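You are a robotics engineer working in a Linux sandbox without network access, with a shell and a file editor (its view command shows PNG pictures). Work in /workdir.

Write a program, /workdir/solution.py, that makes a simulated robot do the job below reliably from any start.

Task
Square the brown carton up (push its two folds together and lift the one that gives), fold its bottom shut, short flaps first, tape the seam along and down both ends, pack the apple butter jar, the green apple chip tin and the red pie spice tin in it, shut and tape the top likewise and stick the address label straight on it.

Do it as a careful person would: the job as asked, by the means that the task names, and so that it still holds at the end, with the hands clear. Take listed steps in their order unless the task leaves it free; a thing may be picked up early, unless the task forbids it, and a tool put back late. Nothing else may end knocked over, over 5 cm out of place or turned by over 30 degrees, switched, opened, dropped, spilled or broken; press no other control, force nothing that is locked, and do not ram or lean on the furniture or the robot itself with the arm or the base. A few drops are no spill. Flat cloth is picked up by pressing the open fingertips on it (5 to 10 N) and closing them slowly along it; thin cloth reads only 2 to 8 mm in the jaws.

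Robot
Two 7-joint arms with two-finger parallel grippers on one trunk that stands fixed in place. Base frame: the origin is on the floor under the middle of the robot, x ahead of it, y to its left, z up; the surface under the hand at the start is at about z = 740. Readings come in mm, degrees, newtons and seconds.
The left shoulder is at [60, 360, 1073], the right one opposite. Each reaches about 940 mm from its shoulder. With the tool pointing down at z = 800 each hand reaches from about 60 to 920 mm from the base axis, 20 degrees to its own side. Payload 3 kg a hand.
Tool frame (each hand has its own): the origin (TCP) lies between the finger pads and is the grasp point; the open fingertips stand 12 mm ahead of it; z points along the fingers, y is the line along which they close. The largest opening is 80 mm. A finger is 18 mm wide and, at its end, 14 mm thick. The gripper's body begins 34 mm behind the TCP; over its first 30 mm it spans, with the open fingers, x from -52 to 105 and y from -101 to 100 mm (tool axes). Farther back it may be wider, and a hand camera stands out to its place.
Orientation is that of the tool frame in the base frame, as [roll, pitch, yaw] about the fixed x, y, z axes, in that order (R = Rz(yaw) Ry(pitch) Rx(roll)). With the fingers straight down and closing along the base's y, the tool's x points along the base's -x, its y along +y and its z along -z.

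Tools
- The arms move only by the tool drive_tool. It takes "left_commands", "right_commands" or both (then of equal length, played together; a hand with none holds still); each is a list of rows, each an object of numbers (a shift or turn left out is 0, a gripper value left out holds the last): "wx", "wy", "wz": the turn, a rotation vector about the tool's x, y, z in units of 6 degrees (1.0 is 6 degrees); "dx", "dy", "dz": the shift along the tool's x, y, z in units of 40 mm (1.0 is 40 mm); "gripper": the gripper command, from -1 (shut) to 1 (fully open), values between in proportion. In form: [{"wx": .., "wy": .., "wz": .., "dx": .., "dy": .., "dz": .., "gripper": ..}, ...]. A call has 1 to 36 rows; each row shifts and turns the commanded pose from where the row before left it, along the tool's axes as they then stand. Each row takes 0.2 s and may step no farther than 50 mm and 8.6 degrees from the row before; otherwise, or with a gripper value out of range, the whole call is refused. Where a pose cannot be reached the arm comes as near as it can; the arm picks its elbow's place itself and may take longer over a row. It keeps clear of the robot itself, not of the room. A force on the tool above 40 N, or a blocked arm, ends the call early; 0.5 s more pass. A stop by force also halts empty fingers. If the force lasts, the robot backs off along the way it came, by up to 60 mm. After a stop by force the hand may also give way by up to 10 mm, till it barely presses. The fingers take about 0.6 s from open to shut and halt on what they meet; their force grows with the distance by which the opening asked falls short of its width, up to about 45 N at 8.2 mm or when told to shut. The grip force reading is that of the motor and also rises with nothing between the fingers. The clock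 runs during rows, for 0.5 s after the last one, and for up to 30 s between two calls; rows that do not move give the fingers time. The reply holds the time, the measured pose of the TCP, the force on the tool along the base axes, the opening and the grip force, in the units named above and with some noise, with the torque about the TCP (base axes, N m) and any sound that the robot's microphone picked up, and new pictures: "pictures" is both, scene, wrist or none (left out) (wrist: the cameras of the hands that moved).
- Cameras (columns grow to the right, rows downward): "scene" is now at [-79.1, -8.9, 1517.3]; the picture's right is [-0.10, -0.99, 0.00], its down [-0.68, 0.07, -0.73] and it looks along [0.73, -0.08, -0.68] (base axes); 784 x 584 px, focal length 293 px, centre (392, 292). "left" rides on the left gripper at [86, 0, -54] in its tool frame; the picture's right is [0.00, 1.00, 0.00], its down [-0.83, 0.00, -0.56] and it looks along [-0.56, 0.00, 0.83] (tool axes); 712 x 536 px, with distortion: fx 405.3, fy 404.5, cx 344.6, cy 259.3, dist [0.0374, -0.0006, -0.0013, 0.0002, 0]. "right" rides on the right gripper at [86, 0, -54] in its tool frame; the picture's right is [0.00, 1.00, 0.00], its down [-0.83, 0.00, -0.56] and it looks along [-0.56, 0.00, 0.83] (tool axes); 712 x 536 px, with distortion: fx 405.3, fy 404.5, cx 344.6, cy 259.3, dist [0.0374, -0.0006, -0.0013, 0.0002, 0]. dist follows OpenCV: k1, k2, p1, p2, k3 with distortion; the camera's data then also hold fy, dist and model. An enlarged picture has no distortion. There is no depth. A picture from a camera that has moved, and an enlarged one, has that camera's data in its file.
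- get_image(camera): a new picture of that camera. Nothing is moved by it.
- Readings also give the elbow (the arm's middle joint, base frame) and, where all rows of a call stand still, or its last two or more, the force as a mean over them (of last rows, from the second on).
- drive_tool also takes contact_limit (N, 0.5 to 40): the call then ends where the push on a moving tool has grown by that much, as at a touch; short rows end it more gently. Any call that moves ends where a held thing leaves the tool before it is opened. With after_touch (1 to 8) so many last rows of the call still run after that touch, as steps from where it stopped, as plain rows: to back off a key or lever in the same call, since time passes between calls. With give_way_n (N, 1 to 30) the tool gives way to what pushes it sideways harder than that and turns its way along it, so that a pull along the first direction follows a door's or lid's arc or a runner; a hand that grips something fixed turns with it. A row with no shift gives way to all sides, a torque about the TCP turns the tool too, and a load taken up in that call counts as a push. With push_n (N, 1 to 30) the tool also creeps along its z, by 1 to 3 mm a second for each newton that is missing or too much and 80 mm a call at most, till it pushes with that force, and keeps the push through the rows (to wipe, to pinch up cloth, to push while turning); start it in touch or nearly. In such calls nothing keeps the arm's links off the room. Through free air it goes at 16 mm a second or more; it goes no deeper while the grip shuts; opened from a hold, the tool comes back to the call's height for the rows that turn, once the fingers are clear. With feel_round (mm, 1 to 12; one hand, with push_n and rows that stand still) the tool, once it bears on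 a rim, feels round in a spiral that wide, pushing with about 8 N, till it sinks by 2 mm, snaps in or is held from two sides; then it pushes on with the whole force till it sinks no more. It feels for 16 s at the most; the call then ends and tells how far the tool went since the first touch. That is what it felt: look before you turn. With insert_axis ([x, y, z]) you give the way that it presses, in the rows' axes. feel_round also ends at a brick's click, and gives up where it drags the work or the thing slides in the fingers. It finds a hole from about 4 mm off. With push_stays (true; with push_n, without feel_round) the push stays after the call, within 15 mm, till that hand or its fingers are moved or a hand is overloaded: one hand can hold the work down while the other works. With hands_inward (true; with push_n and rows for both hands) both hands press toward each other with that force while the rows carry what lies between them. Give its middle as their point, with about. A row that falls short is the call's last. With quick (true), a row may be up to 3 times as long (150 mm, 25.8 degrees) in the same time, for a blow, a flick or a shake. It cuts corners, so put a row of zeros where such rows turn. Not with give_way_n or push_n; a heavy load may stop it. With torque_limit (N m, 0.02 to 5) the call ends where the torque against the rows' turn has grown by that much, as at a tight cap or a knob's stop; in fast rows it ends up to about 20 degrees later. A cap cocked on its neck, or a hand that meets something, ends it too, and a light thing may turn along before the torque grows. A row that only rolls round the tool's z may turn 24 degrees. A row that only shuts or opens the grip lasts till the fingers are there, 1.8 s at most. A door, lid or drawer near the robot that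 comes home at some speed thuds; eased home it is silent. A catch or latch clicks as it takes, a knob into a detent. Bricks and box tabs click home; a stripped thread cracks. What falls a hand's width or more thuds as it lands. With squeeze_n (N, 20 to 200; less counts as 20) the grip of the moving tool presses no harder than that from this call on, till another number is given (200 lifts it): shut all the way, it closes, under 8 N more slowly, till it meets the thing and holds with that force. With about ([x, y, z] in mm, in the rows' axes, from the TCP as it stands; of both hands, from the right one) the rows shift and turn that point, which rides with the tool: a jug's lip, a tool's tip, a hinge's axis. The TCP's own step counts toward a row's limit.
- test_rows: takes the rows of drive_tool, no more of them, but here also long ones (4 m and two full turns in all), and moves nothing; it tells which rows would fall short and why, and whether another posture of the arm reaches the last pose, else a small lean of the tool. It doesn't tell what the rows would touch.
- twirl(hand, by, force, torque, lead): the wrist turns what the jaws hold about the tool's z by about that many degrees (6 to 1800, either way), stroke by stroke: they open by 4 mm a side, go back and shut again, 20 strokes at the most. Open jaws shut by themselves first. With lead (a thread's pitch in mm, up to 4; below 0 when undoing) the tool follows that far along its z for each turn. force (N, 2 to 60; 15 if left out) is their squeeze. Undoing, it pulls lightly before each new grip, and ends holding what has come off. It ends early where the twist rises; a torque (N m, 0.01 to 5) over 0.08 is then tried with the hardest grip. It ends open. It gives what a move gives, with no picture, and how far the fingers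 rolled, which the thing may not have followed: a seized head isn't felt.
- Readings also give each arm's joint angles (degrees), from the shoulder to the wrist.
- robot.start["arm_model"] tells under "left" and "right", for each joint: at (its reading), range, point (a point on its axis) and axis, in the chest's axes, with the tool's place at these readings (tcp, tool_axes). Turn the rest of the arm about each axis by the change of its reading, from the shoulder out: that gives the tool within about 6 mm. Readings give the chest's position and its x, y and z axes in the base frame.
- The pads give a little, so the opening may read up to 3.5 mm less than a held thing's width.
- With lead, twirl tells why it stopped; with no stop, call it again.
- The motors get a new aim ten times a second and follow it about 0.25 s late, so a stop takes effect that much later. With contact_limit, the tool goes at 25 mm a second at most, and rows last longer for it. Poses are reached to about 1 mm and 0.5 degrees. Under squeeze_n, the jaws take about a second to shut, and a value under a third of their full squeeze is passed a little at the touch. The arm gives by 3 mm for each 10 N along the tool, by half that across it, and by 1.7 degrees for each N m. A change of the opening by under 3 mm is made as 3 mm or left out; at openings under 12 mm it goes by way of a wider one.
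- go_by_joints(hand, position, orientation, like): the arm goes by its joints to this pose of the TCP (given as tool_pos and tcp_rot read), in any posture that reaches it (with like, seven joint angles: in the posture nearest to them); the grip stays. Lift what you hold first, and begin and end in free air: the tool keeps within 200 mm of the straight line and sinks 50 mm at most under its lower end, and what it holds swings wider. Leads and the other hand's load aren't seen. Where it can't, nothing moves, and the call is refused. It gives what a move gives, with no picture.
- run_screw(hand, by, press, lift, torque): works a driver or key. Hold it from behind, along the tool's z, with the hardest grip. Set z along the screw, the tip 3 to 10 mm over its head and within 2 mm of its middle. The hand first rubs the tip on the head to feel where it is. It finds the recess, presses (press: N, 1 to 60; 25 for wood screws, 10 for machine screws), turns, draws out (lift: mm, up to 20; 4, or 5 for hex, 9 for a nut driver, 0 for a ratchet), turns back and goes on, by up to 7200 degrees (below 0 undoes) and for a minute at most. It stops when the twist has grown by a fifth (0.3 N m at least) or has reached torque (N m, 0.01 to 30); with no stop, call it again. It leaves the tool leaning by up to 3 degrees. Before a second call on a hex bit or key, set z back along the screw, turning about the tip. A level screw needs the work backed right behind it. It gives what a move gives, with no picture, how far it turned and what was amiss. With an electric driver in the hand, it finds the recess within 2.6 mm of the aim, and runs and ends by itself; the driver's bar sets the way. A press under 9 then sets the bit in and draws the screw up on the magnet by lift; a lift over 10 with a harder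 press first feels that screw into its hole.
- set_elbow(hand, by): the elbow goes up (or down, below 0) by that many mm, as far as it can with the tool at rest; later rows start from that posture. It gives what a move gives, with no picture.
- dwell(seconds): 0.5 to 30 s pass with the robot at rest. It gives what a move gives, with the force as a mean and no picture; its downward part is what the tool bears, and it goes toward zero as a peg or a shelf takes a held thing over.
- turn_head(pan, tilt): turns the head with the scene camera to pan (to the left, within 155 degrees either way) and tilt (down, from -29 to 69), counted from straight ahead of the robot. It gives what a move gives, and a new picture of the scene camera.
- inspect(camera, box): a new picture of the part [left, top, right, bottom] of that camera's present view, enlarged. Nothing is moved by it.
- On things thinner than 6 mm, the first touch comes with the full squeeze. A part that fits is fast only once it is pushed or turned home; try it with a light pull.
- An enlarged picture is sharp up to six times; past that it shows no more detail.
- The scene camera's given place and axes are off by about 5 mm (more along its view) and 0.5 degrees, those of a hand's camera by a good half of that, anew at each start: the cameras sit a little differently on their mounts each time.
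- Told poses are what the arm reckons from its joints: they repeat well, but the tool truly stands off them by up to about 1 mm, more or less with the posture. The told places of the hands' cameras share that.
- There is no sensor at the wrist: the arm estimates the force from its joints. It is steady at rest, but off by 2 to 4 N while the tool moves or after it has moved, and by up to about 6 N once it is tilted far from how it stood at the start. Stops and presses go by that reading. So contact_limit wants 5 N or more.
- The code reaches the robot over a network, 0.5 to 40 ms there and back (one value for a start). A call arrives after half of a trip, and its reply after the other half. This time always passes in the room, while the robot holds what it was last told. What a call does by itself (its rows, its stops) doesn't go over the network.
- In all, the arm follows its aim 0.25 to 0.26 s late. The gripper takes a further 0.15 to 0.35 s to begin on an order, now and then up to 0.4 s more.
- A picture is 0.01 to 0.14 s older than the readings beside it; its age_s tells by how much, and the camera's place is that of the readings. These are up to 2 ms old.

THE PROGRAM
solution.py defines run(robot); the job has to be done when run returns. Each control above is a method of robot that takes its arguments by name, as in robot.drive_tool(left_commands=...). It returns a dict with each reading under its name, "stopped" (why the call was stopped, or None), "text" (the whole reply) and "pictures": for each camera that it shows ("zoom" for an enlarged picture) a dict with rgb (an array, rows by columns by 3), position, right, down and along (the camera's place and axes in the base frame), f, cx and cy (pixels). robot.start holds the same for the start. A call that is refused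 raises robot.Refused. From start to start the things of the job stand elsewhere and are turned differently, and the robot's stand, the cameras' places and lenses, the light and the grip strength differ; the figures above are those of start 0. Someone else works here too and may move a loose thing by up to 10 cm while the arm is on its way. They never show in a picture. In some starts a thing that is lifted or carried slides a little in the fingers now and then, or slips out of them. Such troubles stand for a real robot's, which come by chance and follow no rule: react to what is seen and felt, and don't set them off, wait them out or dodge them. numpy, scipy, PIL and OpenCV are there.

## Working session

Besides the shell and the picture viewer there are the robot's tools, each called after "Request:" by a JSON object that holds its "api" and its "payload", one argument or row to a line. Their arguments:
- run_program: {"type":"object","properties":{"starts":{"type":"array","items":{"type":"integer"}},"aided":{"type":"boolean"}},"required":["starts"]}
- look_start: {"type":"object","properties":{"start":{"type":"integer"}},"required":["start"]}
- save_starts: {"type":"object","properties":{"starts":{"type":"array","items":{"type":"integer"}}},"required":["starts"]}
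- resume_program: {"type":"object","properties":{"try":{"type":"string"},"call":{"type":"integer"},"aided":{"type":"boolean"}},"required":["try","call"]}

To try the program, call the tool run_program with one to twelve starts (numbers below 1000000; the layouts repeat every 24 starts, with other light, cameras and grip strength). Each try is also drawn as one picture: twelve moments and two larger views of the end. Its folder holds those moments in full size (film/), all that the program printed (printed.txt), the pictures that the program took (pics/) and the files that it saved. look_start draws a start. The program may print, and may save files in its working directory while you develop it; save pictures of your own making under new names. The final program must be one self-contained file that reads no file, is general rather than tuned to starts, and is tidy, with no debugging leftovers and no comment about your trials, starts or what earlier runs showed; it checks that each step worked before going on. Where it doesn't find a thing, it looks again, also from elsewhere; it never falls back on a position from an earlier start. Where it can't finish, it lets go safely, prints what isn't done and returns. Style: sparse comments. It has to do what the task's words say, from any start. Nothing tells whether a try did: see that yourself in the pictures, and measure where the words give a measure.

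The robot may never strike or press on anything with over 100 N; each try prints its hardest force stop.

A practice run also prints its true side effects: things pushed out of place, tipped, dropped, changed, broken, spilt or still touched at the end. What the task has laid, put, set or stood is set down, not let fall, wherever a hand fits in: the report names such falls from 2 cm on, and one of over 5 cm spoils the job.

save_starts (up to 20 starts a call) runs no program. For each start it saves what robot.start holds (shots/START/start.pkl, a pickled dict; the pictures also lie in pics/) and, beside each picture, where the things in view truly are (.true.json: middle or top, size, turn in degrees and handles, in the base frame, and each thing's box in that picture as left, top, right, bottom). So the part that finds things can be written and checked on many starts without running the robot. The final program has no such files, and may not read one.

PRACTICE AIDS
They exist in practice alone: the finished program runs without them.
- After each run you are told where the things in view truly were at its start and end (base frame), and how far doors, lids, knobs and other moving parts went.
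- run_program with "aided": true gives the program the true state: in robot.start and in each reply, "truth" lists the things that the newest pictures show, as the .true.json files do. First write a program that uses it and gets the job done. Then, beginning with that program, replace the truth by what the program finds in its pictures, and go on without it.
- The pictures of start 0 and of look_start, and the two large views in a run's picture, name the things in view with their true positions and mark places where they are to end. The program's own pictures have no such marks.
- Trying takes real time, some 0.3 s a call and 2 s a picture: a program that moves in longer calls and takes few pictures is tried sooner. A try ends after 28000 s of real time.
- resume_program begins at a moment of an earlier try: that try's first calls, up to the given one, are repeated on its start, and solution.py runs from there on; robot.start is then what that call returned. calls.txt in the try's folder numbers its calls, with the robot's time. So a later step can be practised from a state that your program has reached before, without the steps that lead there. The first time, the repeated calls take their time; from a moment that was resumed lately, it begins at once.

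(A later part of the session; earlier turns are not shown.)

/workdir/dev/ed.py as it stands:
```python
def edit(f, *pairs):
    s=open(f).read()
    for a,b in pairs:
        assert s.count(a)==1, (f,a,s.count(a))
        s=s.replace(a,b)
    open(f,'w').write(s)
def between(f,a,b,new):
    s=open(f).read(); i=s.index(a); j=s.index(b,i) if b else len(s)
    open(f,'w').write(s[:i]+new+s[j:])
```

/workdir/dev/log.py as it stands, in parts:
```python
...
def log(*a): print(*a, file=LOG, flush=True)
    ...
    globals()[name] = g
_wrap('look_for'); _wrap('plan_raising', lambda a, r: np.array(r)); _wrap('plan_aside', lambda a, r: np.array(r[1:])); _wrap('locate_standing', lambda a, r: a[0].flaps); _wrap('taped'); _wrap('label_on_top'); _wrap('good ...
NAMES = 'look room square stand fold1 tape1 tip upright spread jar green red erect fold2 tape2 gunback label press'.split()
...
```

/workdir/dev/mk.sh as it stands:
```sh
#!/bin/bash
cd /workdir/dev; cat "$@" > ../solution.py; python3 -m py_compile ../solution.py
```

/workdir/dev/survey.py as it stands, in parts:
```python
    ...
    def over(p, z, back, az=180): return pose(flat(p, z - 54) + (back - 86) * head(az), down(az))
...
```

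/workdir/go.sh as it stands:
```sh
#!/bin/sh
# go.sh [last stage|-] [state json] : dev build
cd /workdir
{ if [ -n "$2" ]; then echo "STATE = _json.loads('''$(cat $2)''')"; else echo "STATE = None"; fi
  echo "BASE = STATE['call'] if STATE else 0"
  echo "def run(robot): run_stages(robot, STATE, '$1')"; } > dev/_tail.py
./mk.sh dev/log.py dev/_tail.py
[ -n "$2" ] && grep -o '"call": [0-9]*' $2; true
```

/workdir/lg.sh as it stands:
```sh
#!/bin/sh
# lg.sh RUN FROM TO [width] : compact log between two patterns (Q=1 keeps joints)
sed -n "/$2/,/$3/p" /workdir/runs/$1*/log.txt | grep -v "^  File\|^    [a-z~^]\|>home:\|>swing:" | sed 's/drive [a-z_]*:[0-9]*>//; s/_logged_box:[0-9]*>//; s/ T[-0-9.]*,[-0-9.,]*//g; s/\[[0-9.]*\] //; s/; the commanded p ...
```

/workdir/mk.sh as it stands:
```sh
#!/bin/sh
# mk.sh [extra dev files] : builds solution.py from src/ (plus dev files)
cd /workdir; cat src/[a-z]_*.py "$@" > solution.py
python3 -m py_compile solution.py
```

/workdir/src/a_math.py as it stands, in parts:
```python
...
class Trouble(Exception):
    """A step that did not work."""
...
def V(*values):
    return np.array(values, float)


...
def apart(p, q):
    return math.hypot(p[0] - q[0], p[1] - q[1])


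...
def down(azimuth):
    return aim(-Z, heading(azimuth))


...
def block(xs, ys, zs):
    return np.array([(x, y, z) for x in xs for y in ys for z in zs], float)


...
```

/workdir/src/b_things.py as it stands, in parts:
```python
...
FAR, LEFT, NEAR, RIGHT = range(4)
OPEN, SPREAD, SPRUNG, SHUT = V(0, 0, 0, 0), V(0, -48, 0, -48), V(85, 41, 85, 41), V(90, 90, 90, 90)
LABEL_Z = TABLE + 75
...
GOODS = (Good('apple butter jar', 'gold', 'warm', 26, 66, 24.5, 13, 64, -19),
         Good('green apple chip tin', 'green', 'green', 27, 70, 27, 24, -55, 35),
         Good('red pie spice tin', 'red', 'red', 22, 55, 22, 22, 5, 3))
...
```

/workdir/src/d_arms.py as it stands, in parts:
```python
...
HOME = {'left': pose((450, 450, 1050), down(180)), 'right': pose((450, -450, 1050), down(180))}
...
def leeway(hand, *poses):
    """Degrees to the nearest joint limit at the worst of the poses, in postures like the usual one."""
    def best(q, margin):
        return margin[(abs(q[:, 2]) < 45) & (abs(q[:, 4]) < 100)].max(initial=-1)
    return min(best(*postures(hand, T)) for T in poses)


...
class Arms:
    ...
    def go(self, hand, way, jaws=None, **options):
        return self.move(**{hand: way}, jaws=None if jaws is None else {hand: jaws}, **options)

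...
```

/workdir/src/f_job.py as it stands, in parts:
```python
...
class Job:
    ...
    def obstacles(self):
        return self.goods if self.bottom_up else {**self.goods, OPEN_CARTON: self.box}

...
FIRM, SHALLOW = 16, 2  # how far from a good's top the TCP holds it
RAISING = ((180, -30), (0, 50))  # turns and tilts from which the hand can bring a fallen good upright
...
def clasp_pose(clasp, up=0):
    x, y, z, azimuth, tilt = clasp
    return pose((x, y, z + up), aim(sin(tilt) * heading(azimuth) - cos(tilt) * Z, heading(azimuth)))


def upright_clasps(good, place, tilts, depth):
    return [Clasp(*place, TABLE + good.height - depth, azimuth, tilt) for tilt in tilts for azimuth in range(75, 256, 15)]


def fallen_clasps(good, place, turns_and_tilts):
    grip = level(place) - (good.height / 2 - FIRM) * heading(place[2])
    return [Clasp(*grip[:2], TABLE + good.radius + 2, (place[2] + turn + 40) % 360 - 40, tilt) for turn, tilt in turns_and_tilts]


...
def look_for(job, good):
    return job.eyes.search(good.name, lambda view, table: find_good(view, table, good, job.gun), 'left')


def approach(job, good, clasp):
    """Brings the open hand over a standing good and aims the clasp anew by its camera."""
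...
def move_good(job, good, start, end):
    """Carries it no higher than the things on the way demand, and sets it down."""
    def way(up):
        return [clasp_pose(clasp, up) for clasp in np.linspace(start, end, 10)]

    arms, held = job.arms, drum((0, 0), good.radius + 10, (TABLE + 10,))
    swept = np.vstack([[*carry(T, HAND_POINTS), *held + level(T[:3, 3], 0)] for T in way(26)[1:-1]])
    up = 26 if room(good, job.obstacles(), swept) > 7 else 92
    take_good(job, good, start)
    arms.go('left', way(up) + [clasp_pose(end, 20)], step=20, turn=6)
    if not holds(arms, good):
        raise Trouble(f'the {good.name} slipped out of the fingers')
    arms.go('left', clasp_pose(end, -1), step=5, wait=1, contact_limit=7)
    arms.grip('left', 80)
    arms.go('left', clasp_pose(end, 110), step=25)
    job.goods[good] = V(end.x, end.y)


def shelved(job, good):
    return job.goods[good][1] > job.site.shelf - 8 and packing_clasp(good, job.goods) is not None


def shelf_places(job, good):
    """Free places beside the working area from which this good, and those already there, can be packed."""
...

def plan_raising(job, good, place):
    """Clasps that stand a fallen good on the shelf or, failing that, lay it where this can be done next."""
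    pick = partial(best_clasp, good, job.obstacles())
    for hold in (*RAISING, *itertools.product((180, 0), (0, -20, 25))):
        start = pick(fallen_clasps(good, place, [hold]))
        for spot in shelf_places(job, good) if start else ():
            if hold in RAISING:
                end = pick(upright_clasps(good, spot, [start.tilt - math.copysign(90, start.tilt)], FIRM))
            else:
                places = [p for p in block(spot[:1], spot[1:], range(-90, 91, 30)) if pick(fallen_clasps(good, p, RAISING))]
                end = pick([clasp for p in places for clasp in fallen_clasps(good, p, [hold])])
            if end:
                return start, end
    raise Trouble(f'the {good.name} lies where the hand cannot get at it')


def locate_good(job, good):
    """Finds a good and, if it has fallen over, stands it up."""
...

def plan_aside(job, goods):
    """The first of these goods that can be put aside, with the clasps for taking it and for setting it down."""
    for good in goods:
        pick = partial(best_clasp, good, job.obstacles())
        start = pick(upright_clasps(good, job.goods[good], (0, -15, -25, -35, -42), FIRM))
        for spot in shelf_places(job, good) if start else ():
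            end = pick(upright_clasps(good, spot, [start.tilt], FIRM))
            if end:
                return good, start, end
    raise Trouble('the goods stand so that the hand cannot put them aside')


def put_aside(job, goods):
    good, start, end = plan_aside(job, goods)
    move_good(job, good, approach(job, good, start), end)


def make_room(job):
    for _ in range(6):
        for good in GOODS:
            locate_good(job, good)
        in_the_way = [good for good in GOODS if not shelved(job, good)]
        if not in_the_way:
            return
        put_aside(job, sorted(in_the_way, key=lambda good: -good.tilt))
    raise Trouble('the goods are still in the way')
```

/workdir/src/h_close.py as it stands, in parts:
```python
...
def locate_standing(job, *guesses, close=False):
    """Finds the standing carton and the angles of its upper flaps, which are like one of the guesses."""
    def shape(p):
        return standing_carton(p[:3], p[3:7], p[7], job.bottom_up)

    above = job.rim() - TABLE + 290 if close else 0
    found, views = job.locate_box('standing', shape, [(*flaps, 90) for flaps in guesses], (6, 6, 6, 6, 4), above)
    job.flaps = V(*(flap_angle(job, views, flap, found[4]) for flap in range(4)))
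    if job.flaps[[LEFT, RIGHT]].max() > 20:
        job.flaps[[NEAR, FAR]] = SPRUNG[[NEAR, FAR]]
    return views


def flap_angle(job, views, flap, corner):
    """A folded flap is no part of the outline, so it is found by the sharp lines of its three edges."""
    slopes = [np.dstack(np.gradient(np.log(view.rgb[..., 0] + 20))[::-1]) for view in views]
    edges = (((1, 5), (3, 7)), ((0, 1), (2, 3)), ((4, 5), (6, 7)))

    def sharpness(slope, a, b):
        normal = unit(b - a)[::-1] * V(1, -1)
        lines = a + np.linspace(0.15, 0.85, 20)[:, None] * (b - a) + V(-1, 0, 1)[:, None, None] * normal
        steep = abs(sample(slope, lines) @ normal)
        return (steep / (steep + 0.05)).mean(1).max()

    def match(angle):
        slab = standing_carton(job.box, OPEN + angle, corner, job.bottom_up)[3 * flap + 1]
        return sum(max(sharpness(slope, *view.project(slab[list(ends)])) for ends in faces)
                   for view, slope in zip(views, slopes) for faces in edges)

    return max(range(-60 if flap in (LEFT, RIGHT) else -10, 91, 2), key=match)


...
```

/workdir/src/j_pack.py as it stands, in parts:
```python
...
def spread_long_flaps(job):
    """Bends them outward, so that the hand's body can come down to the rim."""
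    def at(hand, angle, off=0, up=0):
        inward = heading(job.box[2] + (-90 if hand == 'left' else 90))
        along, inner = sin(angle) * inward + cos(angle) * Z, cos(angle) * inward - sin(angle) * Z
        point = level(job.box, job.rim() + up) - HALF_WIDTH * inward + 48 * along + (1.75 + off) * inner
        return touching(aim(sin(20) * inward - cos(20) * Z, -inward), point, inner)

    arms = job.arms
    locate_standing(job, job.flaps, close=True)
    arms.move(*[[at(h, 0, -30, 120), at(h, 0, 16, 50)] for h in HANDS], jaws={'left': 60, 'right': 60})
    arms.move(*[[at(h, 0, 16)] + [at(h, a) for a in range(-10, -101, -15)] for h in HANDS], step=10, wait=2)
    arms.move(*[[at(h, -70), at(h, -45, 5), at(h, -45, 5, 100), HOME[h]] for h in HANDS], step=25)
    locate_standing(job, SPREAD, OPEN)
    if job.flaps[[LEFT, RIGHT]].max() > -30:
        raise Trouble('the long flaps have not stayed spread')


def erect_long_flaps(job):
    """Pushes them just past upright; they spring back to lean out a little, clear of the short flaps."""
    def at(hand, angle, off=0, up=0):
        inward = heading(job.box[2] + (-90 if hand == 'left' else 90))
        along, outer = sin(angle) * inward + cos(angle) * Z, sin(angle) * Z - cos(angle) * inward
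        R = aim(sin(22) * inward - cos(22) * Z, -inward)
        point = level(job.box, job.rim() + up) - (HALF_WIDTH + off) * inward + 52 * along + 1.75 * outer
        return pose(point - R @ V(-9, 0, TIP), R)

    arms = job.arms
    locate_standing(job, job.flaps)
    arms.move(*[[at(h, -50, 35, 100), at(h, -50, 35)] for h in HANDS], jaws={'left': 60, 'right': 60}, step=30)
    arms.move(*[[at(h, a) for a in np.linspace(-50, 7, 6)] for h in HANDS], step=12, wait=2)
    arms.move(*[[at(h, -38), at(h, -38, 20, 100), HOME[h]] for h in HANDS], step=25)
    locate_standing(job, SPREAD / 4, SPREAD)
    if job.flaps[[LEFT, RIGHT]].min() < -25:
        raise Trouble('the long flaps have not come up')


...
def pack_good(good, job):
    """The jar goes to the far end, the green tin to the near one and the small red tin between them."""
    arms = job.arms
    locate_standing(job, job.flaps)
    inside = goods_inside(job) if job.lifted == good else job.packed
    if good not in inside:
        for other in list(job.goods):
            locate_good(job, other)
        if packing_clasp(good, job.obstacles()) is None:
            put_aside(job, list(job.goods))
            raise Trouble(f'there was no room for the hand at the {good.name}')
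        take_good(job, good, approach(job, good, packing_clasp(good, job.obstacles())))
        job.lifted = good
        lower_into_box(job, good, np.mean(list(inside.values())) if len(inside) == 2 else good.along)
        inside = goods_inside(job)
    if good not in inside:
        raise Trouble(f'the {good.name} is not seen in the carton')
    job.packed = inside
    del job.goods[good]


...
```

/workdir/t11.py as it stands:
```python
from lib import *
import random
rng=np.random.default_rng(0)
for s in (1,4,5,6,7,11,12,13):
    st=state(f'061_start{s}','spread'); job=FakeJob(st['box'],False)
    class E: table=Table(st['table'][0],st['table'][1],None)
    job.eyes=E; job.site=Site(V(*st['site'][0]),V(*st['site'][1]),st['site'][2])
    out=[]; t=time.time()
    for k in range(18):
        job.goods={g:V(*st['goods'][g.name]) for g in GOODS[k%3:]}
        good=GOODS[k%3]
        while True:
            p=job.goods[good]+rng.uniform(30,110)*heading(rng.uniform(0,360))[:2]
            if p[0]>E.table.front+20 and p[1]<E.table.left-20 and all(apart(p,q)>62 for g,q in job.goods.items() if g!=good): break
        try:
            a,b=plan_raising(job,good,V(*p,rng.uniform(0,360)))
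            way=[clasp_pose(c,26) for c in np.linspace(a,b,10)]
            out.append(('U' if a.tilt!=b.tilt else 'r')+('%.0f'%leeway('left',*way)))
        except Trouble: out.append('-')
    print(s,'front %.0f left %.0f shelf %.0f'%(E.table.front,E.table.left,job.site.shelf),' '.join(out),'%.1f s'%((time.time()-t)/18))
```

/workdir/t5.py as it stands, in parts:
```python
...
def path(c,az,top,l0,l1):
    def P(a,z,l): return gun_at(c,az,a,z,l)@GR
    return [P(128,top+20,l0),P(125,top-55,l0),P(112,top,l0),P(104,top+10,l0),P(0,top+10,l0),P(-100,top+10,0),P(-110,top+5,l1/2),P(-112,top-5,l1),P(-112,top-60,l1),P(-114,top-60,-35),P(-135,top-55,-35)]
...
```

```bash
cd /workdir && cat > /tmp/e.py <<'E'
import sys; sys.path.insert(0,'dev')
from ed import *
between('src/f_job.py',"def plan_raising",None,'''def plan_aside(job, goods):
    """The first of these goods that can be put aside, with the clasps for taking it and for setting it down."""
    for good in goods:
        pick = partial(best_clasp, good, job.obstacles())
        start = pick(upright_clasps(good, job.goods[good], (0, -15, -25, -35, -42), FIRM))
        for spot in shelf_places(job, good) if start else ():
            end = pick(upright_clasps(good, spot, [start.tilt], FIRM))
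            if end:
                return good, start, end
    raise Trouble('the goods stand so that the hand cannot get at them')


def put_aside(job, goods):
    good, start, end = plan_aside(job, goods)
    move_good(job, good, approach(job, good, start), end)


def plan_raising(job, good, place):
    """Clasps that stand a fallen good on the shelf or lay it where this can be done next, or None."""
    pick = partial(best_clasp, good, job.obstacles())
    for hold in (*RAISING, *itertools.product((180, 0), (0, -20, 25))):
        start = pick(fallen_clasps(good, place, [hold]))
        for spot in shelf_places(job, good) if start else ():
            if hold in RAISING:
                end = pick(upright_clasps(good, spot, [start.tilt - math.copysign(90, start.tilt)], FIRM))
            else:
                places = [p for p in block(spot[:1], spot[1:], range(-90, 91, 30)) if pick(fallen_clasps(good, p, RAISING))]
                end = pick([clasp for p in places for clasp in fallen_clasps(good, p, [hold])])
            if end and leeway('left', *clasp_way(start, end, 60)) > 5:
                return start, end
    return None


def locate_goods(job):
    """Finds the goods that are still on the table, and stands up any that has fallen over."""
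    for _ in range(6):
        places = {good: look_for(job, good) for good in job.goods}
        job.goods = {good: place[:2] for good, place in places.items()}
        fallen = next((good for good in places if len(places[good]) == 3), None)
        if fallen is None:
            return
        clasps = plan_raising(job, fallen, places[fallen])
        if clasps:
            job.arms.go('left', [clasp_pose(clasps[0], up) for up in (220, 130, 70)], jaws=80, step=30)
            move_good(job, fallen, *clasps)
        else:
            put_aside(job, [good for good in places if 0 < apart(places[good], places[fallen]) < 130])
    raise Trouble('the goods do not stay upright')


def make_room(job):
    for _ in range(6):
        locate_goods(job)
        in_the_way = [good for good in GOODS if not shelved(job, good)]
        if not in_the_way:
            return
        put_aside(job, sorted(in_the_way, key=lambda good: -good.tilt))
    raise Trouble('the goods are still in the way')
''')
edit('src/f_job.py',('''    def way(up):
        return [clasp_pose(clasp, up) for clasp in np.linspace(start, end, 10)]

''',''),
("for T in way(26)[1:-1]]","for T in clasp_way(start, end, 26)[1:-1]]"),
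("way(up) + [clasp_pose(end, 20)]","clasp_way(start, end, up) + [clasp_pose(end, 20)]"),
("def upright_clasps(","""def clasp_way(start, end, up):
    return [clasp_pose(clasp, up) for clasp in np.linspace(start, end, 10)]


def upright_clasps("""))
edit('src/j_pack.py',("""        for other in list(job.goods):
            locate_good(job, other)
""","""        locate_goods(job)
"""),
("range(-10, -101, -15)","range(-10, -116, -15)"),
("[[at(h, -70), at(h, -45, 5), at(h, -45, 5, 100), HOME[h]]","[[at(h, -85), at(h, -55, 5), at(h, -55, 5, 100), HOME[h]]"),
("[[at(h, -50, 35, 100), at(h, -50, 35)]","[[at(h, -60, 35, 100), at(h, -60, 35)]"),
("np.linspace(-50, 7, 6)","np.linspace(-60, 7, 7)"))
edit('src/b_things.py',("V(0, -48, 0, -48)","V(0, -57, 0, -57)"))
edit('src/h_close.py',("range(-60 if flap","range(-70 if flap"))
edit('dev/log.py',("lambda a, r: np.array(r)); ","lambda a, r: r and np.array(r)); "))
E
python3 /tmp/e.py; sed -i 's/except Trouble: out/except TypeError: out/' t11.py; python3 t11.py;  ./go.sh red runs/061_start4/state_spread.json
```

```text
1 front 556 left 496 shelf 375 U-1 U39 U30 U11 U52 U21 r27 U51 U30 - U19 U30 U27 U4 U25 - U46 U30 0.1 s
4 front 556 left 544 shelf 390 r30 U26 U24 r40 r45 U30 U16 U40 U22 U24 r56 U30 U31 - U30 U14 U15 U30 0.1 s
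5 front 508 left 648 shelf 459 U18 - U38 r61 U51 U44 U10 r39 U44 U25 r39 U41 U38 U53 U44 U38 U38 U44 0.1 s
6 front 456 left 592 shelf 449 - r31 U36 U44 U-1 U50 U21 r31 U35 U35 r31 U27 U35 U31 U39 r61 r31 U13 0.4 s
7 front 508 left 696 shelf 538 r36 U33 U41 r49 U51 U41 U39 U44 U41 U39 U43 U40 U36 U47 U41 - U49 U41 0.1 s
11 front 456 left 596 shelf 433 U43 U32 U18 - r30 U46 U39 - U53 - - U45 U39 U32 U38 r42 r30 U50 0.0 s
12 front 456 left 496 shelf 375 r45 U14 U50 r12 U17 U45 U25 r29 U15 r21 U13 U9 U30 r29 U43 U30 r29 U42 0.2 s
13 front 508 left 548 shelf 409 r21 U37 U45 r47 U36 U45 U19 U36 U45 U14 U35 U34 r6 r34 U45 U30 r38 U37 0.1 s
"call": 245
```

Request:
{"api": "resume_program", "payload": {
  "try": "061_start4",
  "call": 255,
  "aided": true
}}

```text
start 4: the program ran to its end; ended at 710 s after 75 calls; force stops 0; side effects: none; picture: runs/063_start4/film.png
truly, at the start (base frame, mm): brown carton middle [699.0, -10.0, 742.0], turned -98.0 degrees; apple butter jar middle [664.0, 163.0, 773.0], turned 157.0 degrees; brown carton inside top [655.0, -3.0, 813.0], turned -98.0 degrees; green apple chip tin middle [726.0, 317.0, 775.0], turned 114.0 degrees; red pie spice tin middle [747.0, 179.0, 767.0], turned -142.0 degrees; address label middle [646.0, -312.0, 815.0], turned -94.0 degrees; brown carton back bottom flap middle [594.0, -136.0, 751.0], turned to 0.0 degrees (shut 90.0, open 0.0); brown carton back wall middle [680.0, -148.0, 751.0], turned to 178.0 degrees (shut 90.0, open 0.0); brown carton front bottom flap middle [614.0, 2.0, 742.0], turned to 0.0 degrees (shut 90.0, open 0.0); label feeder middle [672.0, -314.0, 777.0], turned -94.0 degrees; brown carton left bottom flap middle [622.0, 32.0, 748.0], turned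 to 0.0 degrees (shut 90.0, open 0.0); brown carton back top flap middle [765.0, -160.0, 751.0], turned to 0.0 degrees (shut 90.0, open 0.0); brown carton left wall middle [703.0, 20.0, 748.0], turned to 2.0 degrees (shut 90.0, open 0.0); brown carton front top flap middle [785.0, -21.0, 742.0], turned to 0.0 degrees (shut 90.0, open 0.0); brown carton left top flap middle [785.0, 9.0, 748.0], turned to 0.0 degrees (shut 90.0, open 0.0)
truly, at the end (base frame, mm): brown carton middle [641.0, -86.0, 792.0], turned 177.0 degrees; apple butter jar middle [709.0, -22.0, 780.0], turned -173.0 degrees; green apple chip tin middle [599.0, -18.0, 782.0], turned 84.0 degrees; red pie spice tin middle [653.0, -19.0, 773.0], turned 155.0 degrees; address label middle [646.0, -312.0, 815.0], turned -94.0 degrees; brown carton right top flap middle [543.0, -9.0, 875.0], turned to 0.0 degrees (shut 90.0, open 0.0); brown carton front top flap middle [639.0, -113.0, 867.0], turned to -48.5 degrees (shut 90.0, open 0.0); brown carton back top flap middle [650.0, 84.0, 866.0], turned to -49.4 degrees (shut 90.0, open 0.0); brown carton left top flap middle [746.0, -20.0, 875.0], turned to -0.3 degrees (shut 90.0, open 0.0); brown carton back wall middle [648.0, 57.0, 792.0], turned to 90.2 degrees (shut 90.0, open 0.0); brown carton right wall middle [543.0, -9.0, 792.0], turned to 89.8 degrees (shut 90.0, open 0.0); brown carton left wall middle [746.0, -20.0, 792.0], turned to 89.8 degrees (shut 90.0, open 0.0); brown carton right bottom flap middle [579.0, -11.0, 746.0], turned to 89.8 degrees (shut 90.0, open 0.0); brown carton back bottom flap middle [646.0, 22.0, 742.0], turned to 90.1 degrees (shut 90.0, open 0.0); brown carton front bottom flap middle [643.0, -50.0, 742.0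], turned to 90.1 degrees (shut 90.0, open 0.0); brown carton left bottom flap middle [711.0, -18.0, 746.0], turned to 89.8 degrees (shut 90.0, open 0.0)
truly, parts that move: brown carton back bottom flap turns from 90 (shut) to 0 (open) degrees: 0 at the start, 0 to 90.2 on the way, 90.1 at the end; brown carton back wall turns from 90 (shut) to 0 (open) degrees: 178 at the start, 90.2 to 178 on the way, 90.2 at the end; brown carton front bottom flap turns from 90 (shut) to 0 (open) degrees: 0 at the start, 0 to 90.2 on the way, 90.1 at the end; brown carton left bottom flap turns from 90 (shut) to 0 (open) degrees: 0 at the start, 0 to 89.9 on the way, 89.8 at the end; brown carton back top flap turns from 90 (shut) to 0 (open) degrees: 0 at the start, -71.9 to 0 on the way, -49.4 at the end; brown carton left wall turns from 90 (shut) to 0 (open) degrees: 2 at the start, 2 to 89.8 on the way, 89.8 at the end; brown carton front top flap turns from 90 (shut) to 0 (open) degrees: 0 at the start, -73.9 to 0 on the way, -48.5 at the end; brown carton left top flap turns from 90 (shut) to 0 (open) degrees: 0 at the start, -0.3 to 0 on the way, -0.3 at the end
done to red, call 320
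```

```bash
cd /workdir && ./go.sh room runs/061_start10/state_look.json
```

```text
"call": 18
```

Request:
{"api": "resume_program", "payload": {
  "try": "061_start10",
  "call": 29,
  "aided": true
}}

```text
start 10: the program ran to its end; ended at 145 s after 55 calls; force stops 0; side effects: none; picture: runs/064_start10/film.png
truly, at the start (base frame, mm): brown carton middle [628.0, 76.0, 742.0], turned -72.0 degrees; apple butter jar middle [694.0, 417.0, 773.0], turned -8.0 degrees; brown carton inside top [586.0, 63.0, 813.0], turned -72.0 degrees; green apple chip tin middle [684.0, 279.0, 775.0], turned 80.0 degrees; red pie spice tin middle [550.0, 255.0, 767.0], turned -96.0 degrees; address label middle [689.0, -266.0, 815.0], turned -108.0 degrees; brown carton back bottom flap middle [589.0, -83.0, 751.0], turned to 0.0 degrees (shut 90.0, open 0.0); brown carton back wall middle [671.0, -57.0, 751.0], turned to 178.0 degrees (shut 90.0, open 0.0); label feeder middle [713.0, -274.0, 777.0], turned -108.0 degrees; brown carton front bottom flap middle [546.0, 50.0, 742.0], turned to 0.0 degrees (shut 90.0, open 0.0); brown carton left bottom flap middle [540.0, 80.0, 748.0], turned to 0.0 degrees (shut 90.0, open 0.0); brown carton back top flap middle [753.0, -30.0, 751.0], turned to 0.0 degrees (shut 90.0, open 0.0); brown carton left wall middle [619.0, 105.0, 748.0], turned to 2.0 degrees (shut 90.0, open 0.0); brown carton left top flap middle [697.0, 130.0, 748.0], turned to 0.0 degrees (shut 90.0, open 0.0); brown carton front top flap middle [710.0, 103.0, 742.0], turned to 0.0 degrees (shut 90.0, open 0.0)
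truly, at the end (base frame, mm): brown carton middle [628.0, 76.0, 742.0], turned -72.0 degrees; apple butter jar middle [658.0, 441.0, 773.0], turned -8.0 degrees; brown carton inside top [586.0, 63.0, 813.0], turned -72.0 degrees; green apple chip tin middle [560.0, 443.0, 775.0], turned -160.0 degrees; red pie spice tin middle [558.0, 543.0, 767.0], turned -157.0 degrees; address label middle [689.0, -266.0, 815.0], turned -108.0 degrees; red tape gun middle [719.0, -474.0, 769.0], turned 21.0 degrees; label feeder middle [713.0, -274.0, 777.0], turned -108.0 degrees
truly, parts that move: brown carton back bottom flap turns from 90 (shut) to 0 (open) degrees: 0 at the start, 0 to 0 on the way, 0 at the end; brown carton back wall turns from 90 (shut) to 0 (open) degrees: 178 at the start, 178 to 178 on the way, 178 at the end; brown carton front bottom flap turns from 90 (shut) to 0 (open) degrees: 0 at the start, 0 to 0 on the way, 0 at the end; brown carton left bottom flap turns from 90 (shut) to 0 (open) degrees: 0 at the start, 0 to 0 on the way, 0 at the end; brown carton back top flap turns from 90 (shut) to 0 (open) degrees: 0 at the start, 0 to 0 on the way, 0 at the end; brown carton left wall turns from 90 (shut) to 0 (open) degrees: 2 at the start, 2 to 2 on the way, 2 at the end; brown carton left top flap turns from 90 (shut) to 0 (open) degrees: 0 at the start, 0 to 0 on the way, 0 at the end; brown carton front top flap turns from 90 (shut) to 0 (open) degrees: 0 at the start, 0 to 0 on the way, 0 at the end
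done to room, call 73
```

```bash
cd /workdir && ./lg.sh 064 '^19' 'done to' 150 | grep -v inspe | head -50; ./go.sh fold2 runs/061_start13/state_upright.json
```

```text
19 get_i run_stages:1935>restore:1915  [628.0, 76.0, 742.0] -72.0 0
      look_for [693.3 416.3]
      look_for [742.9 215.4 133.5]
      look_for [548.6 253.4]
      plan_raising [[755.9 201.6 769.  313.5   0. ]
 [541.5 450.7 769.  150.    0. ]]
23 locate_goods:1022 |l p757.4,202.9,839.4 F-0.5,0.6,1.4 o79.7 g0 
24 take_good:941 |l p757.4,203.1,768.9 F0.1,1.0,1.6 o79.7 g0 
25 take_good:943 |l p757.4,203.0,768.9 F0.2,1.1,1.8 o53.0 g21 
26 move_good:954 |l p553.4,437.5,795.2 F0.2,-0.3,-0.1 o53.0 g21 
27 move_good:954 |l p541.4,451.1,789.2 F0.5,1.0,0.8 o53.0 g21 
28 move_good:957 |l p541.7,451.3,769.1 F0.4,0.8,3.4 o53.0 g21 
29 move_good:958 |l p541.6,451.3,768.0 F0.7,0.8,0.8 o80.0 g0 
30 move_good:959 |l p541.2,450.5,878.7 F-0.1,0.7,0.4 o80.0 g0 
      look_for [693.4 416.4]
      look_for [558.4 441.1 326.4]
      look_for [548.6 253.4]
      plan_raising [[542.6 451.7 769.  146.4 -30. ]
 [558.  441.2 794.   75.   60. ]]
36 locate_goods:1022 |l p542.8,451.8,838.8 F0.1,0.2,0.9 o80.0 g0 
37 take_good:941 |l p542.8,451.5,767.8 F0.6,0.3,1.0 o80.0 g0 
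38 take_good:943 |l p542.8,451.5,767.7 F0.6,0.3,1.1 o54.2 g21 
39 move_good:954 |l p558.2,441.2,813.1 F-1.9,0.5,0.4 o53.3 g19 
40 move_good:957 |l p558.5,441.6,793.0 F-1.3,0.3,2.4 o53.0 g18 
41 move_good:958 |l p558.5,441.7,792.1 F-2.0,0.3,0.4 o80.0 g0 
42 move_good:959 |l p557.8,441.9,902.6 F-2.0,0.2,-0.8 o80.0 g0 
      look_for [693.4 416.3]
      look_for [560.3 441.8]
      look_for [548.5 253.3]
      plan_aside [[548.5 253.3 779.  180.    0. ]
 [558.  541.2 779.  120.    0. ]]
48 approach:931 |l p549.8,253.2,844.8 F-1.1,0.8,0.0 o80.0 g0 
49 approach:932 |l p549.7,253.6,820.5 F-0.8,0.5,0.3 o80.0 g0 
50 get_i put_aside:993>approach:933 left wall=2.0 [628.0, 76.0, 742.0] -72.0 0
51 take_good:941 |l p550.3,255.1,779.2 F0.7,1.1,0.6 o80.0 g0 
52 take_good:943 |l p550.4,255.1,778.9 F0.6,1.1,-0.2 o43.7 g21 
53 move_good:954 |l p558.2,540.9,799.2 F0.0,-0.5,0.7 o43.7 g21 
54 move_good:957 |l p558.4,541.4,778.6 F0.9,0.2,1.5 o43.7 g21 STOP stopped in row 6 (left hand): the force on the tool changed by as much as was asked
55 move_good:958 |l p558.4,541.4,778.6 F1.0,0.2,1.5 o79.7 g0 
56 move_good:959 |l p558.0,541.2,888.9 F-0.3,0.9,0.2 o79.7 g0 
      look_for [693.5 416.2]
      look_for [560.2 441.9]
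      look_for [556.6 540.7]
      plan_aside [[693.5 416.2 790.  180.    0. ]
 [658.  441.2 790.  180.    0. ]]
61 approach:931 |l p692.7,416.4,854.7 F-1.4,-0.5,-0.1 o79.7 g0 
62 approach:932 |l p692.5,415.0,830.4 F-1.4,1.1,0.6 o79.7 g0 
63 get_i put_aside:993>approach:933 left wall=2.0 [628.0, 76.0, 742.0] -72.0 0
64 take_good:941 |l p692.6,417.8,788.3 F-0.1,0.9,1.9 o79.7 g0 
65 take_good:943 |l p692.6,417.7,788.4 F0.2,0.9,2.0 o51.5 g22 
"call": 254
```

Request:
{"api": "resume_program", "payload": {
  "try": "061_start13",
  "call": 254,
  "aided": true
}}

```text
start 13: the program ran to its end; ended at 553 s after 7 calls; force stops 1, the hardest at 60 N; side effects: none; picture: runs/065_start13/film.png
truly, at the start (base frame, mm): brown carton middle [658.0, 21.0, 742.0], turned -103.0 degrees; apple butter jar middle [680.0, 214.0, 773.0], turned -89.0 degrees; brown carton inside top [615.0, 31.0, 813.0], turned -103.0 degrees; green apple chip tin middle [592.0, 303.0, 775.0], turned -70.0 degrees; red pie spice tin middle [771.0, 303.0, 767.0], turned -12.0 degrees; address label middle [627.0, -298.0, 815.0], turned -109.0 degrees; label feeder middle [652.0, -307.0, 777.0], turned -109.0 degrees; brown carton right wall middle [620.0, -145.0, 744.0], turned to 2.0 degrees (shut 90.0, open 0.0); brown carton back wall middle [627.0, -116.0, 751.0], turned to 178.0 degrees (shut 90.0, open 0.0); brown carton right bottom flap middle [540.0, -127.0, 744.0], turned to -0.0 degrees (shut 90.0, open 0.0); brown carton back bottom flap middle [543.0, -97.0, 751.0], turned to 0.0 degrees (shut 90.0, open 0.0); brown carton right top flap middle [700.0, -164.0, 744.0], turned to -0.0 degrees (shut 90.0, open 0.0); brown carton back top flap middle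 [711.0, -135.0, 751.0], turned to 0.0 degrees (shut 90.0, open 0.0); brown carton left bottom flap middle [584.0, 68.0, 748.0], turned to 0.0 degrees (shut 90.0, open 0.0); brown carton front bottom flap middle [574.0, 40.0, 742.0], turned to 0.0 degrees (shut 90.0, open 0.0); brown carton left wall middle [665.0, 50.0, 748.0], turned to 2.0 degrees (shut 90.0, open 0.0)
truly, at the end (base frame, mm): brown carton middle [520.0, -40.0, 2.0], turned 109.0 degrees; apple butter jar middle [757.0, 409.0, 773.0], turned -88.0 degrees; green apple chip tin middle [557.0, 411.0, 775.0], turned -71.0 degrees; red pie spice tin middle [659.0, 410.0, 767.0], turned -56.0 degrees; address label middle [627.0, -298.0, 815.0], turned -109.0 degrees; label feeder middle [652.0, -307.0, 777.0], turned -109.0 degrees; red tape gun middle [717.0, -520.0, 769.0], turned 31.0 degrees
truly, parts that move: brown carton right wall turns from 90 (shut) to 0 (open) degrees: 2 at the start, 2 to 135 on the way, 87.3 at the end; brown carton back wall turns from 90 (shut) to 0 (open) degrees: 178 at the start, 45 to 178 on the way, 92.7 at the end; brown carton right bottom flap turns from 90 (shut) to 0 (open) degrees: -0 at the start, -0 to 110.9 on the way, 83.8 at the end; brown carton back bottom flap turns from 90 (shut) to 0 (open) degrees: 0 at the start, -11.5 to 1.3 on the way, 0.8 at the end; brown carton right top flap turns from 90 (shut) to 0 (open) degrees: -0 at the start, -0 to -0 on the way, -0 at the end; brown carton back top flap turns from 90 (shut) to 0 (open) degrees: 0 at the start, -0.1 to 6 on the way, -0.1 at the end; brown carton left bottom flap turns from 90 (shut) to 0 (open) degrees: 0 at the start, 0 to 109.7 on the way, 88.5 at the end; brown carton front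 bottom flap turns from 90 (shut) to 0 (open) degrees: 0 at the start, -0.3 to 90 on the way, 45.8 at the end
Trying again: the carton is not seen standing
Trying again: the carton is not seen standing
FAILED spread at call 261: Trouble('the carton is not seen standing')
```

```bash
cd /workdir && grep 'locate_standing\|==\|!!' runs/065*/log.txt | cut -c1-90; grep 'lower_into_box' runs/065*/log.txt | sed 's/.*|l p[-0-9.]*,[-0-9.]*,//; s/ q[-0-9,]*//; s/STOP stopped in row \([0-9]*\).*/S\1/' | tr '\n' '|'; grep 'spread_long\|erect_long' runs/065*/log.txt | grep drive | sed 's/ q[-0-9,]*//g' | cut -c1-170
```

```text
!! Trying again: the carton is not seen standing
!! Trying again: the carton is not seen standing
!! FAILED spread at call 261: Trouble('the carton is not seen standing')
    locate_standing(job, job.flaps, close=True)
  File "solution.py", line 1216, in locate_standing
```

```bash
cd /workdir && ./go.sh fold2 runs/061_start7/state_upright.json
```

```text
"call": 231
```

Request:
{"api": "resume_program", "payload": {
  "try": "061_start7",
  "call": 231,
  "aided": true
}}

```text
start 7: the program ran to its end; ended at 667 s after 85 calls; force stops 0; side effects: none; picture: runs/066_start7/film.png
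truly, at the start (base frame, mm): brown carton middle [697.0, 163.0, 742.0], turned -79.0 degrees; apple butter jar middle [721.0, 322.0, 773.0], turned -121.0 degrees; brown carton inside top [653.0, 155.0, 813.0], turned -79.0 degrees; green apple chip tin middle [851.0, 395.0, 775.0], turned -155.0 degrees; red pie spice tin middle [554.0, 312.0, 767.0], turned -173.0 degrees; address label middle [579.0, -167.0, 815.0], turned -86.0 degrees; brown carton left bottom flap middle [611.0, 178.0, 748.0], turned to 0.0 degrees (shut 90.0, open 0.0); brown carton left wall middle [692.0, 193.0, 748.0], turned to 2.0 degrees (shut 90.0, open 0.0); brown carton front bottom flap middle [612.0, 148.0, 742.0], turned to 0.0 degrees (shut 90.0, open 0.0); label feeder middle [605.0, -166.0, 777.0], turned -86.0 degrees; brown carton left top flap middle [773.0, 208.0, 748.0], turned to 0.0 degrees (shut 90.0, open 0.0); brown carton back bottom flap middle [638.0, 10.0, 751.0], turned to 0.0 degrees (shut 90.0, open 0.0); brown carton right bottom flap middle [647.0, -19.0, 744.0], turned to -0.0 degrees (shut 90.0, open 0.0); brown carton front top flap middle [782.0, 179.0, 742.0], turned to 0.0 degrees (shut 90.0, open 0.0)
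truly, at the end (base frame, mm): brown carton middle [609.0, -41.0, 792.0], turned -178.0 degrees; apple butter jar middle [668.0, 32.0, 780.0], turned -165.0 degrees; green apple chip tin middle [557.0, 30.0, 782.0], turned -169.0 degrees; red pie spice tin middle [615.0, 32.0, 773.0], turned 127.0 degrees; address label middle [579.0, -167.0, 815.0], turned -86.0 degrees; brown carton back top flap middle [604.0, 134.0, 860.0], turned to -61.9 degrees (shut 90.0, open 0.0); label feeder middle [605.0, -166.0, 777.0], turned -86.0 degrees
truly, parts that move: brown carton left bottom flap turns from 90 (shut) to 0 (open) degrees: 0 at the start, 0 to 112.8 on the way, 89.8 at the end; brown carton left wall turns from 90 (shut) to 0 (open) degrees: 2 at the start, 2 to 135 on the way, 89.9 at the end; brown carton front bottom flap turns from 90 (shut) to 0 (open) degrees: 0 at the start, -0.3 to 90.3 on the way, 90.2 at the end; brown carton left top flap turns from 90 (shut) to 0 (open) degrees: 0 at the start, -5.2 to 0 on the way, -0.4 at the end; brown carton back bottom flap turns from 90 (shut) to 0 (open) degrees: 0 at the start, -9.9 to 90.3 on the way, 90.2 at the end; brown carton right bottom flap turns from 90 (shut) to 0 (open) degrees: -0 at the start, -0 to 111.8 on the way, 89.8 at the end; brown carton front top flap turns from 90 (shut) to 0 (open) degrees: 0 at the start, -111.9 to 2.7 on the way, -62.1 at the end; brown carton back wall turns from 90 (shut) to 0 (open) degrees: 178 at the start, 45 to 178 on the way, 90.1 at the end
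Trying again: the long flaps have not stayed spread
Trying again: the long flaps have not stayed spread
Trying again: the carton is not seen standing
Trying again: the carton is not seen standing
FAILED erect at call 316: Trouble('the carton is not seen standing')
```

```bash
cd /workdir && grep '   locate_standing\|==\|!!' runs/066*/log.txt | cut -c1-90; grep 'lower_into_box' runs/066*/log.txt | sed 's/.*|l p[-0-9.]*,[-0-9.]*,//; s/ q[-0-9,]*//; s/STOP stopped in row \([0-9]*\).*/S\1/' | tr '\n' '|'; grep 'spread_long\|erect_long' runs/066*/log.txt | grep drive | sed 's/ q[-0-9,]*//g' | cut -c1-170
```

```text
      locate_standing [2. 2. 0. 0.]
      locate_standing [  0. -58.   0.   4.]
!! Trying again: the long flaps have not stayed spread
      locate_standing [  0. -58.   0. -54.]
      locate_standing [ -2. -60.   0.   4.]
!! Trying again: the long flaps have not stayed spread
      locate_standing [  0. -60.   0. -58.]
      locate_standing [ -2. -60.   0. -62.]
== spread done, call 258, t=573 box [606.4  32.2   1.9]
      locate_standing [ -2. -60.   0. -62.]
== jar done, call 275, t=601 box [606.3  32.3   1.9]
      locate_standing [ -2. -60.   0.   4.]
== green done, call 292, t=631 box [606.3  32.2   1.9]
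      locate_standing [0. 6. 0. 4.]
== red done, call 309, t=662 box [605.8  32.2   1.9]
!! Trying again: the carton is not seen standing
!! Trying again: the carton is not seen standing
!! FAILED erect at call 316: Trouble('the carton is not seen standing')
    locate_standing(job, job.flaps)
994.5 F1.9,0.1,-4.2 o51.1 g20 |881.2 F0.0,1.1,-3.2 o51.1 g20 |823.5 F2.0,0.5,3.7 o51.1 g20 |819.7 F0.8,1.5,8.2 o51.1 g20 |822.5 F1.0,1.0,1.1 o63.0 g0 |996.0 F0.6,1.7,-2.3 o63.0 g0 |999.4 F0.7,1.4,-3.8 o52.7 g20 |889.8 F1.0,1.6,-3.0 o52.7 g20 |831.6 F1.5,-0.2,3.6 o52.7 g20 |828.5 F-0.9,1.1,7.5 o52.7 g20 |830.7 F0.4,1.0,-0.8 o64.6 g0 |998.9 F0.6,1.5,-1.5 o64.6 g0 |985.4 F0.7,1.0,-2.0 o43.0 g20 |871.7 F0.7,0.8,-2.7 o42.8 g20 |815.6 F-1.1,0.7,8.2 o42.8 g19 |812.8 F-1.4,1.4,12.6 o42.8 g20 |816.9 F-0.1,0.0,0.1 o54.7 g0 |984.5 F1.4,0.9,-3.3 o54.7 g0 |237 [518.1] drive run_stages:1937>spread_long_flaps:1668 |l p610.5,78.4,953.6 F1.1,1.1,-1.7 o60.0 g0 |r p609.9,-21.2,957.7 F-1.4,0.9,-0.1 o60.0 g0 
238 [523.7] drive run_stages:1937>spread_long_flaps:1669 |l p609.0,153.5,836.5 F0.2,-0.1,4.1 o60.0 g0 |r p612.5,-94.8,838.9 F-0.6,1.1,5.5 o60.0 g1 
239 [529.2] drive run_stages:1937>spread_long_flaps:1670 |l p451.0,450.4,1050.1 F0.8,-0.5,-1.7 o60.0 g0 |r p449.9,-450.8,1050.3 F0.0,1.8,0.2 o60.0 g0 
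246 [540.2] drive run_stages:1937>spread_long_flaps:1668 |l p607.2,78.1,957.0 F0.8,0.0,-2.3 o60.0 g0 |r p610.5,-19.2,956.1 F-0.4,1.2,0.8 o60.0 g0 
247 [545.9] drive run_stages:1937>spread_long_flaps:1669 |l p606.1,152.6,837.5 F-0.6,-0.9,4.5 o60.0 g0 |r p611.7,-92.7,838.9 F-1.6,3.3,8.9 o60.0 g0 
248 [551.5] drive run_stages:1937>spread_long_flaps:1670 |l p449.7,449.5,1050.1 F-0.6,-0.4,-1.2 o60.0 g0 |r p450.6,-450.1,1050.4 F-0.2,0.4,0.1 o60.0 g0 
255 [562.6] drive run_stages:1937>spread_long_flaps:1668 |l p608.0,79.7,958.0 F1.3,0.7,-0.5 o60.0 g0 |r p611.4,-20.1,954.2 F-0.1,0.1,0.7 o60.0 g0 
256 [567.9] drive run_stages:1937>spread_long_flaps:1669 |l p605.7,153.6,838.0 F0.4,-0.8,3.0 o59.8 g0 |r p613.4,-92.7,838.3 F-0.4,2.8,10.7 o59.8 g0 
257 [573.4] drive run_stages:1937>spread_long_flaps:1670 |l p450.5,450.5,1050.1 F0.1,0.5,-2.8 o60.0 g0 |r p449.6,-450.0,1049.3 F0.0,0.5,0.2 o60.0 g0 
```

```bash
cd /workdir && cat > /tmp/e.py <<'E'
import sys; sys.path.insert(0,'dev')
from ed import *
edit('src/h_close.py',("    job.flaps = V(*(flap_angle(job, views, flap, found[4]) for flap in range(4)))\n",
"    job.flaps = V(*(angle if angle < -25 else flap_angle(job, views, flap, found[4]) for flap, angle in enumerate(found[:4])))\n"),
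("range(-70 if flap","range(-40 if flap"))
E
python3 /tmp/e.py; ./go.sh fold2 runs/061_start7/state_upright.json
```

```text
"call": 231
```

Request:
{"api": "resume_program", "payload": {
  "try": "061_start7",
  "call": 231,
  "aided": true
}}

```text
start 7: the program ran to its end; ended at 798 s after 135 calls; force stops 0; side effects: red pie spice tin was let fall 2 cm into its place; picture: runs/067_start7/film.png
truly, at the start (base frame, mm): brown carton middle [697.0, 163.0, 742.0], turned -79.0 degrees; apple butter jar middle [721.0, 322.0, 773.0], turned -121.0 degrees; brown carton inside top [653.0, 155.0, 813.0], turned -79.0 degrees; green apple chip tin middle [851.0, 395.0, 775.0], turned -155.0 degrees; red pie spice tin middle [554.0, 312.0, 767.0], turned -173.0 degrees; address label middle [579.0, -167.0, 815.0], turned -86.0 degrees; brown carton left bottom flap middle [611.0, 178.0, 748.0], turned to 0.0 degrees (shut 90.0, open 0.0); brown carton left wall middle [692.0, 193.0, 748.0], turned to 2.0 degrees (shut 90.0, open 0.0); brown carton front bottom flap middle [612.0, 148.0, 742.0], turned to 0.0 degrees (shut 90.0, open 0.0); label feeder middle [605.0, -166.0, 777.0], turned -86.0 degrees; brown carton left top flap middle [773.0, 208.0, 748.0], turned to 0.0 degrees (shut 90.0, open 0.0); brown carton back bottom flap middle [638.0, 10.0, 751.0], turned to 0.0 degrees (shut 90.0, open 0.0); brown carton right bottom flap middle [647.0, -19.0, 744.0], turned to -0.0 degrees (shut 90.0, open 0.0); brown carton front top flap middle [782.0, 179.0, 742.0], turned to 0.0 degrees (shut 90.0, open 0.0)
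truly, at the end (base frame, mm): brown carton middle [612.0, -42.0, 792.0], turned -178.0 degrees; apple butter jar middle [672.0, 31.0, 780.0], turned -165.0 degrees; red pie spice tin middle [618.0, 30.0, 773.0], turned 127.0 degrees; address label middle [579.0, -167.0, 815.0], turned -86.0 degrees; label feeder middle [605.0, -166.0, 777.0], turned -86.0 degrees; brown carton back top flap middle [608.0, 82.0, 873.0], turned to 32.9 degrees (shut 90.0, open 0.0)
truly, parts that move: brown carton left bottom flap turns from 90 (shut) to 0 (open) degrees: 0 at the start, 0 to 89.9 on the way, 89.7 at the end; brown carton left wall turns from 90 (shut) to 0 (open) degrees: 2 at the start, 2 to 89.9 on the way, 89.8 at the end; brown carton front bottom flap turns from 90 (shut) to 0 (open) degrees: 0 at the start, 0 to 90.3 on the way, 90 at the end; brown carton left top flap turns from 90 (shut) to 0 (open) degrees: 0 at the start, -0.9 to 107.6 on the way, 84.5 at the end; brown carton back bottom flap turns from 90 (shut) to 0 (open) degrees: 0 at the start, 0 to 90.3 on the way, 90 at the end; brown carton right bottom flap turns from 90 (shut) to 0 (open) degrees: -0 at the start, -0 to 89.9 on the way, 89.7 at the end; brown carton front top flap turns from 90 (shut) to 0 (open) degrees: 0 at the start, -110.2 to 90 on the way, 31.8 at the end; brown carton back top flap turns from 90 (shut) to 0 (open) degrees: 1.5 at the start, -111 to 89.7 on the way, 32.9 at the end
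Trying again: stopped in row 6 (left hand): the held thing left the tool; the commanded pose is now the measured one
done to fold2, call 366
```

```bash
cd /workdir && grep '   locate_standing\|==\|!!' runs/067*/log.txt | cut -c1-90; grep 'lower_into_box' runs/067*/log.txt | sed 's/.*|l p[-0-9.]*,[-0-9.]*,//; s/ q[-0-9,]*//; s/STOP stopped in row \([0-9]*\).*/S\1/' | tail -4 | tr '\n' '|'; sed -n '/== red done/,$p' runs/067*/log.txt | grep 'inspe' | sed 's/.*locate_box:[0-9]*//; s/[a-z]* B=[-0-9.]*//g; s/[a-z]* wall=[-0-9.]*//g' | cut -c1-170
```

```text
      locate_standing [0. 2. 0. 2.]
      locate_standing [  0.  -56.3   0.  -56.4]
== spread done, call 240, t=530 box [608.   28.4   1.5]
      locate_standing [  0.  -56.4   0.  -56.4]
== jar done, call 257, t=558 box [607.9  28.3   1.5]
      locate_standing [ -2.  -56.4   0.  -56.4]
!! Trying again: stopped in row 6 (left hand): the held thing left the tool; the commanded
      locate_standing [ -2.  -56.3   0.  -56.4]
== green done, call 299, t=637 box [607.9  28.4   1.5]
      locate_standing [  0.  -56.4   0.  -56.4]
== red done, call 315, t=667 box [607.9  28.3   1.5]
      locate_standing [ -2.  -56.4   0.  -56.4]
      locate_standing [ -2. -16.   0. -14.]
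== erect done, call 321, t=682 box [608.3  28.7   1.5]
      locate_standing [ -2. -16.   0. -14.]
      locate_standing [ -2. -16.  58. -14.]
      locate_standing [ 54. -16.  56. -14.]
      locate_standing [ 85. -16.  85.  32.]
      locate_standing [85. 32. 85. 32.]
== fold2 done, call 366, t=798 box [609.8  31.    1.6]
!! done to fold2, call 366
815.4 F0.2,0.4,9.1 o43.0 g20 |813.0 F-2.8,3.8,14.2 o43.0 g20 |818.0 F0.4,1.2,0.5 o55.0 g0 |982.9 F1.5,0.5,-1.5 o55.0 g0 | back T=-57.1 [610.0, -44.0, 792.0] -179.0 90
 back T=-16.3 [611.0, -44.0, 792.0] -179.0 90
 back T=-16.3 [611.0, -44.0, 792.0] -179.0 90
 back T=-16.4 [610.0, -44.0, 792.0] -178.0 90
 back T=-16.4 [612.0, -44.0, 792.0] -178.0 90
 back T=-16.4 [612.0, -41.0, 792.0] -179.0 90
 back T=32.9 [612.0, -42.0, 792.0] -178.0 90
```

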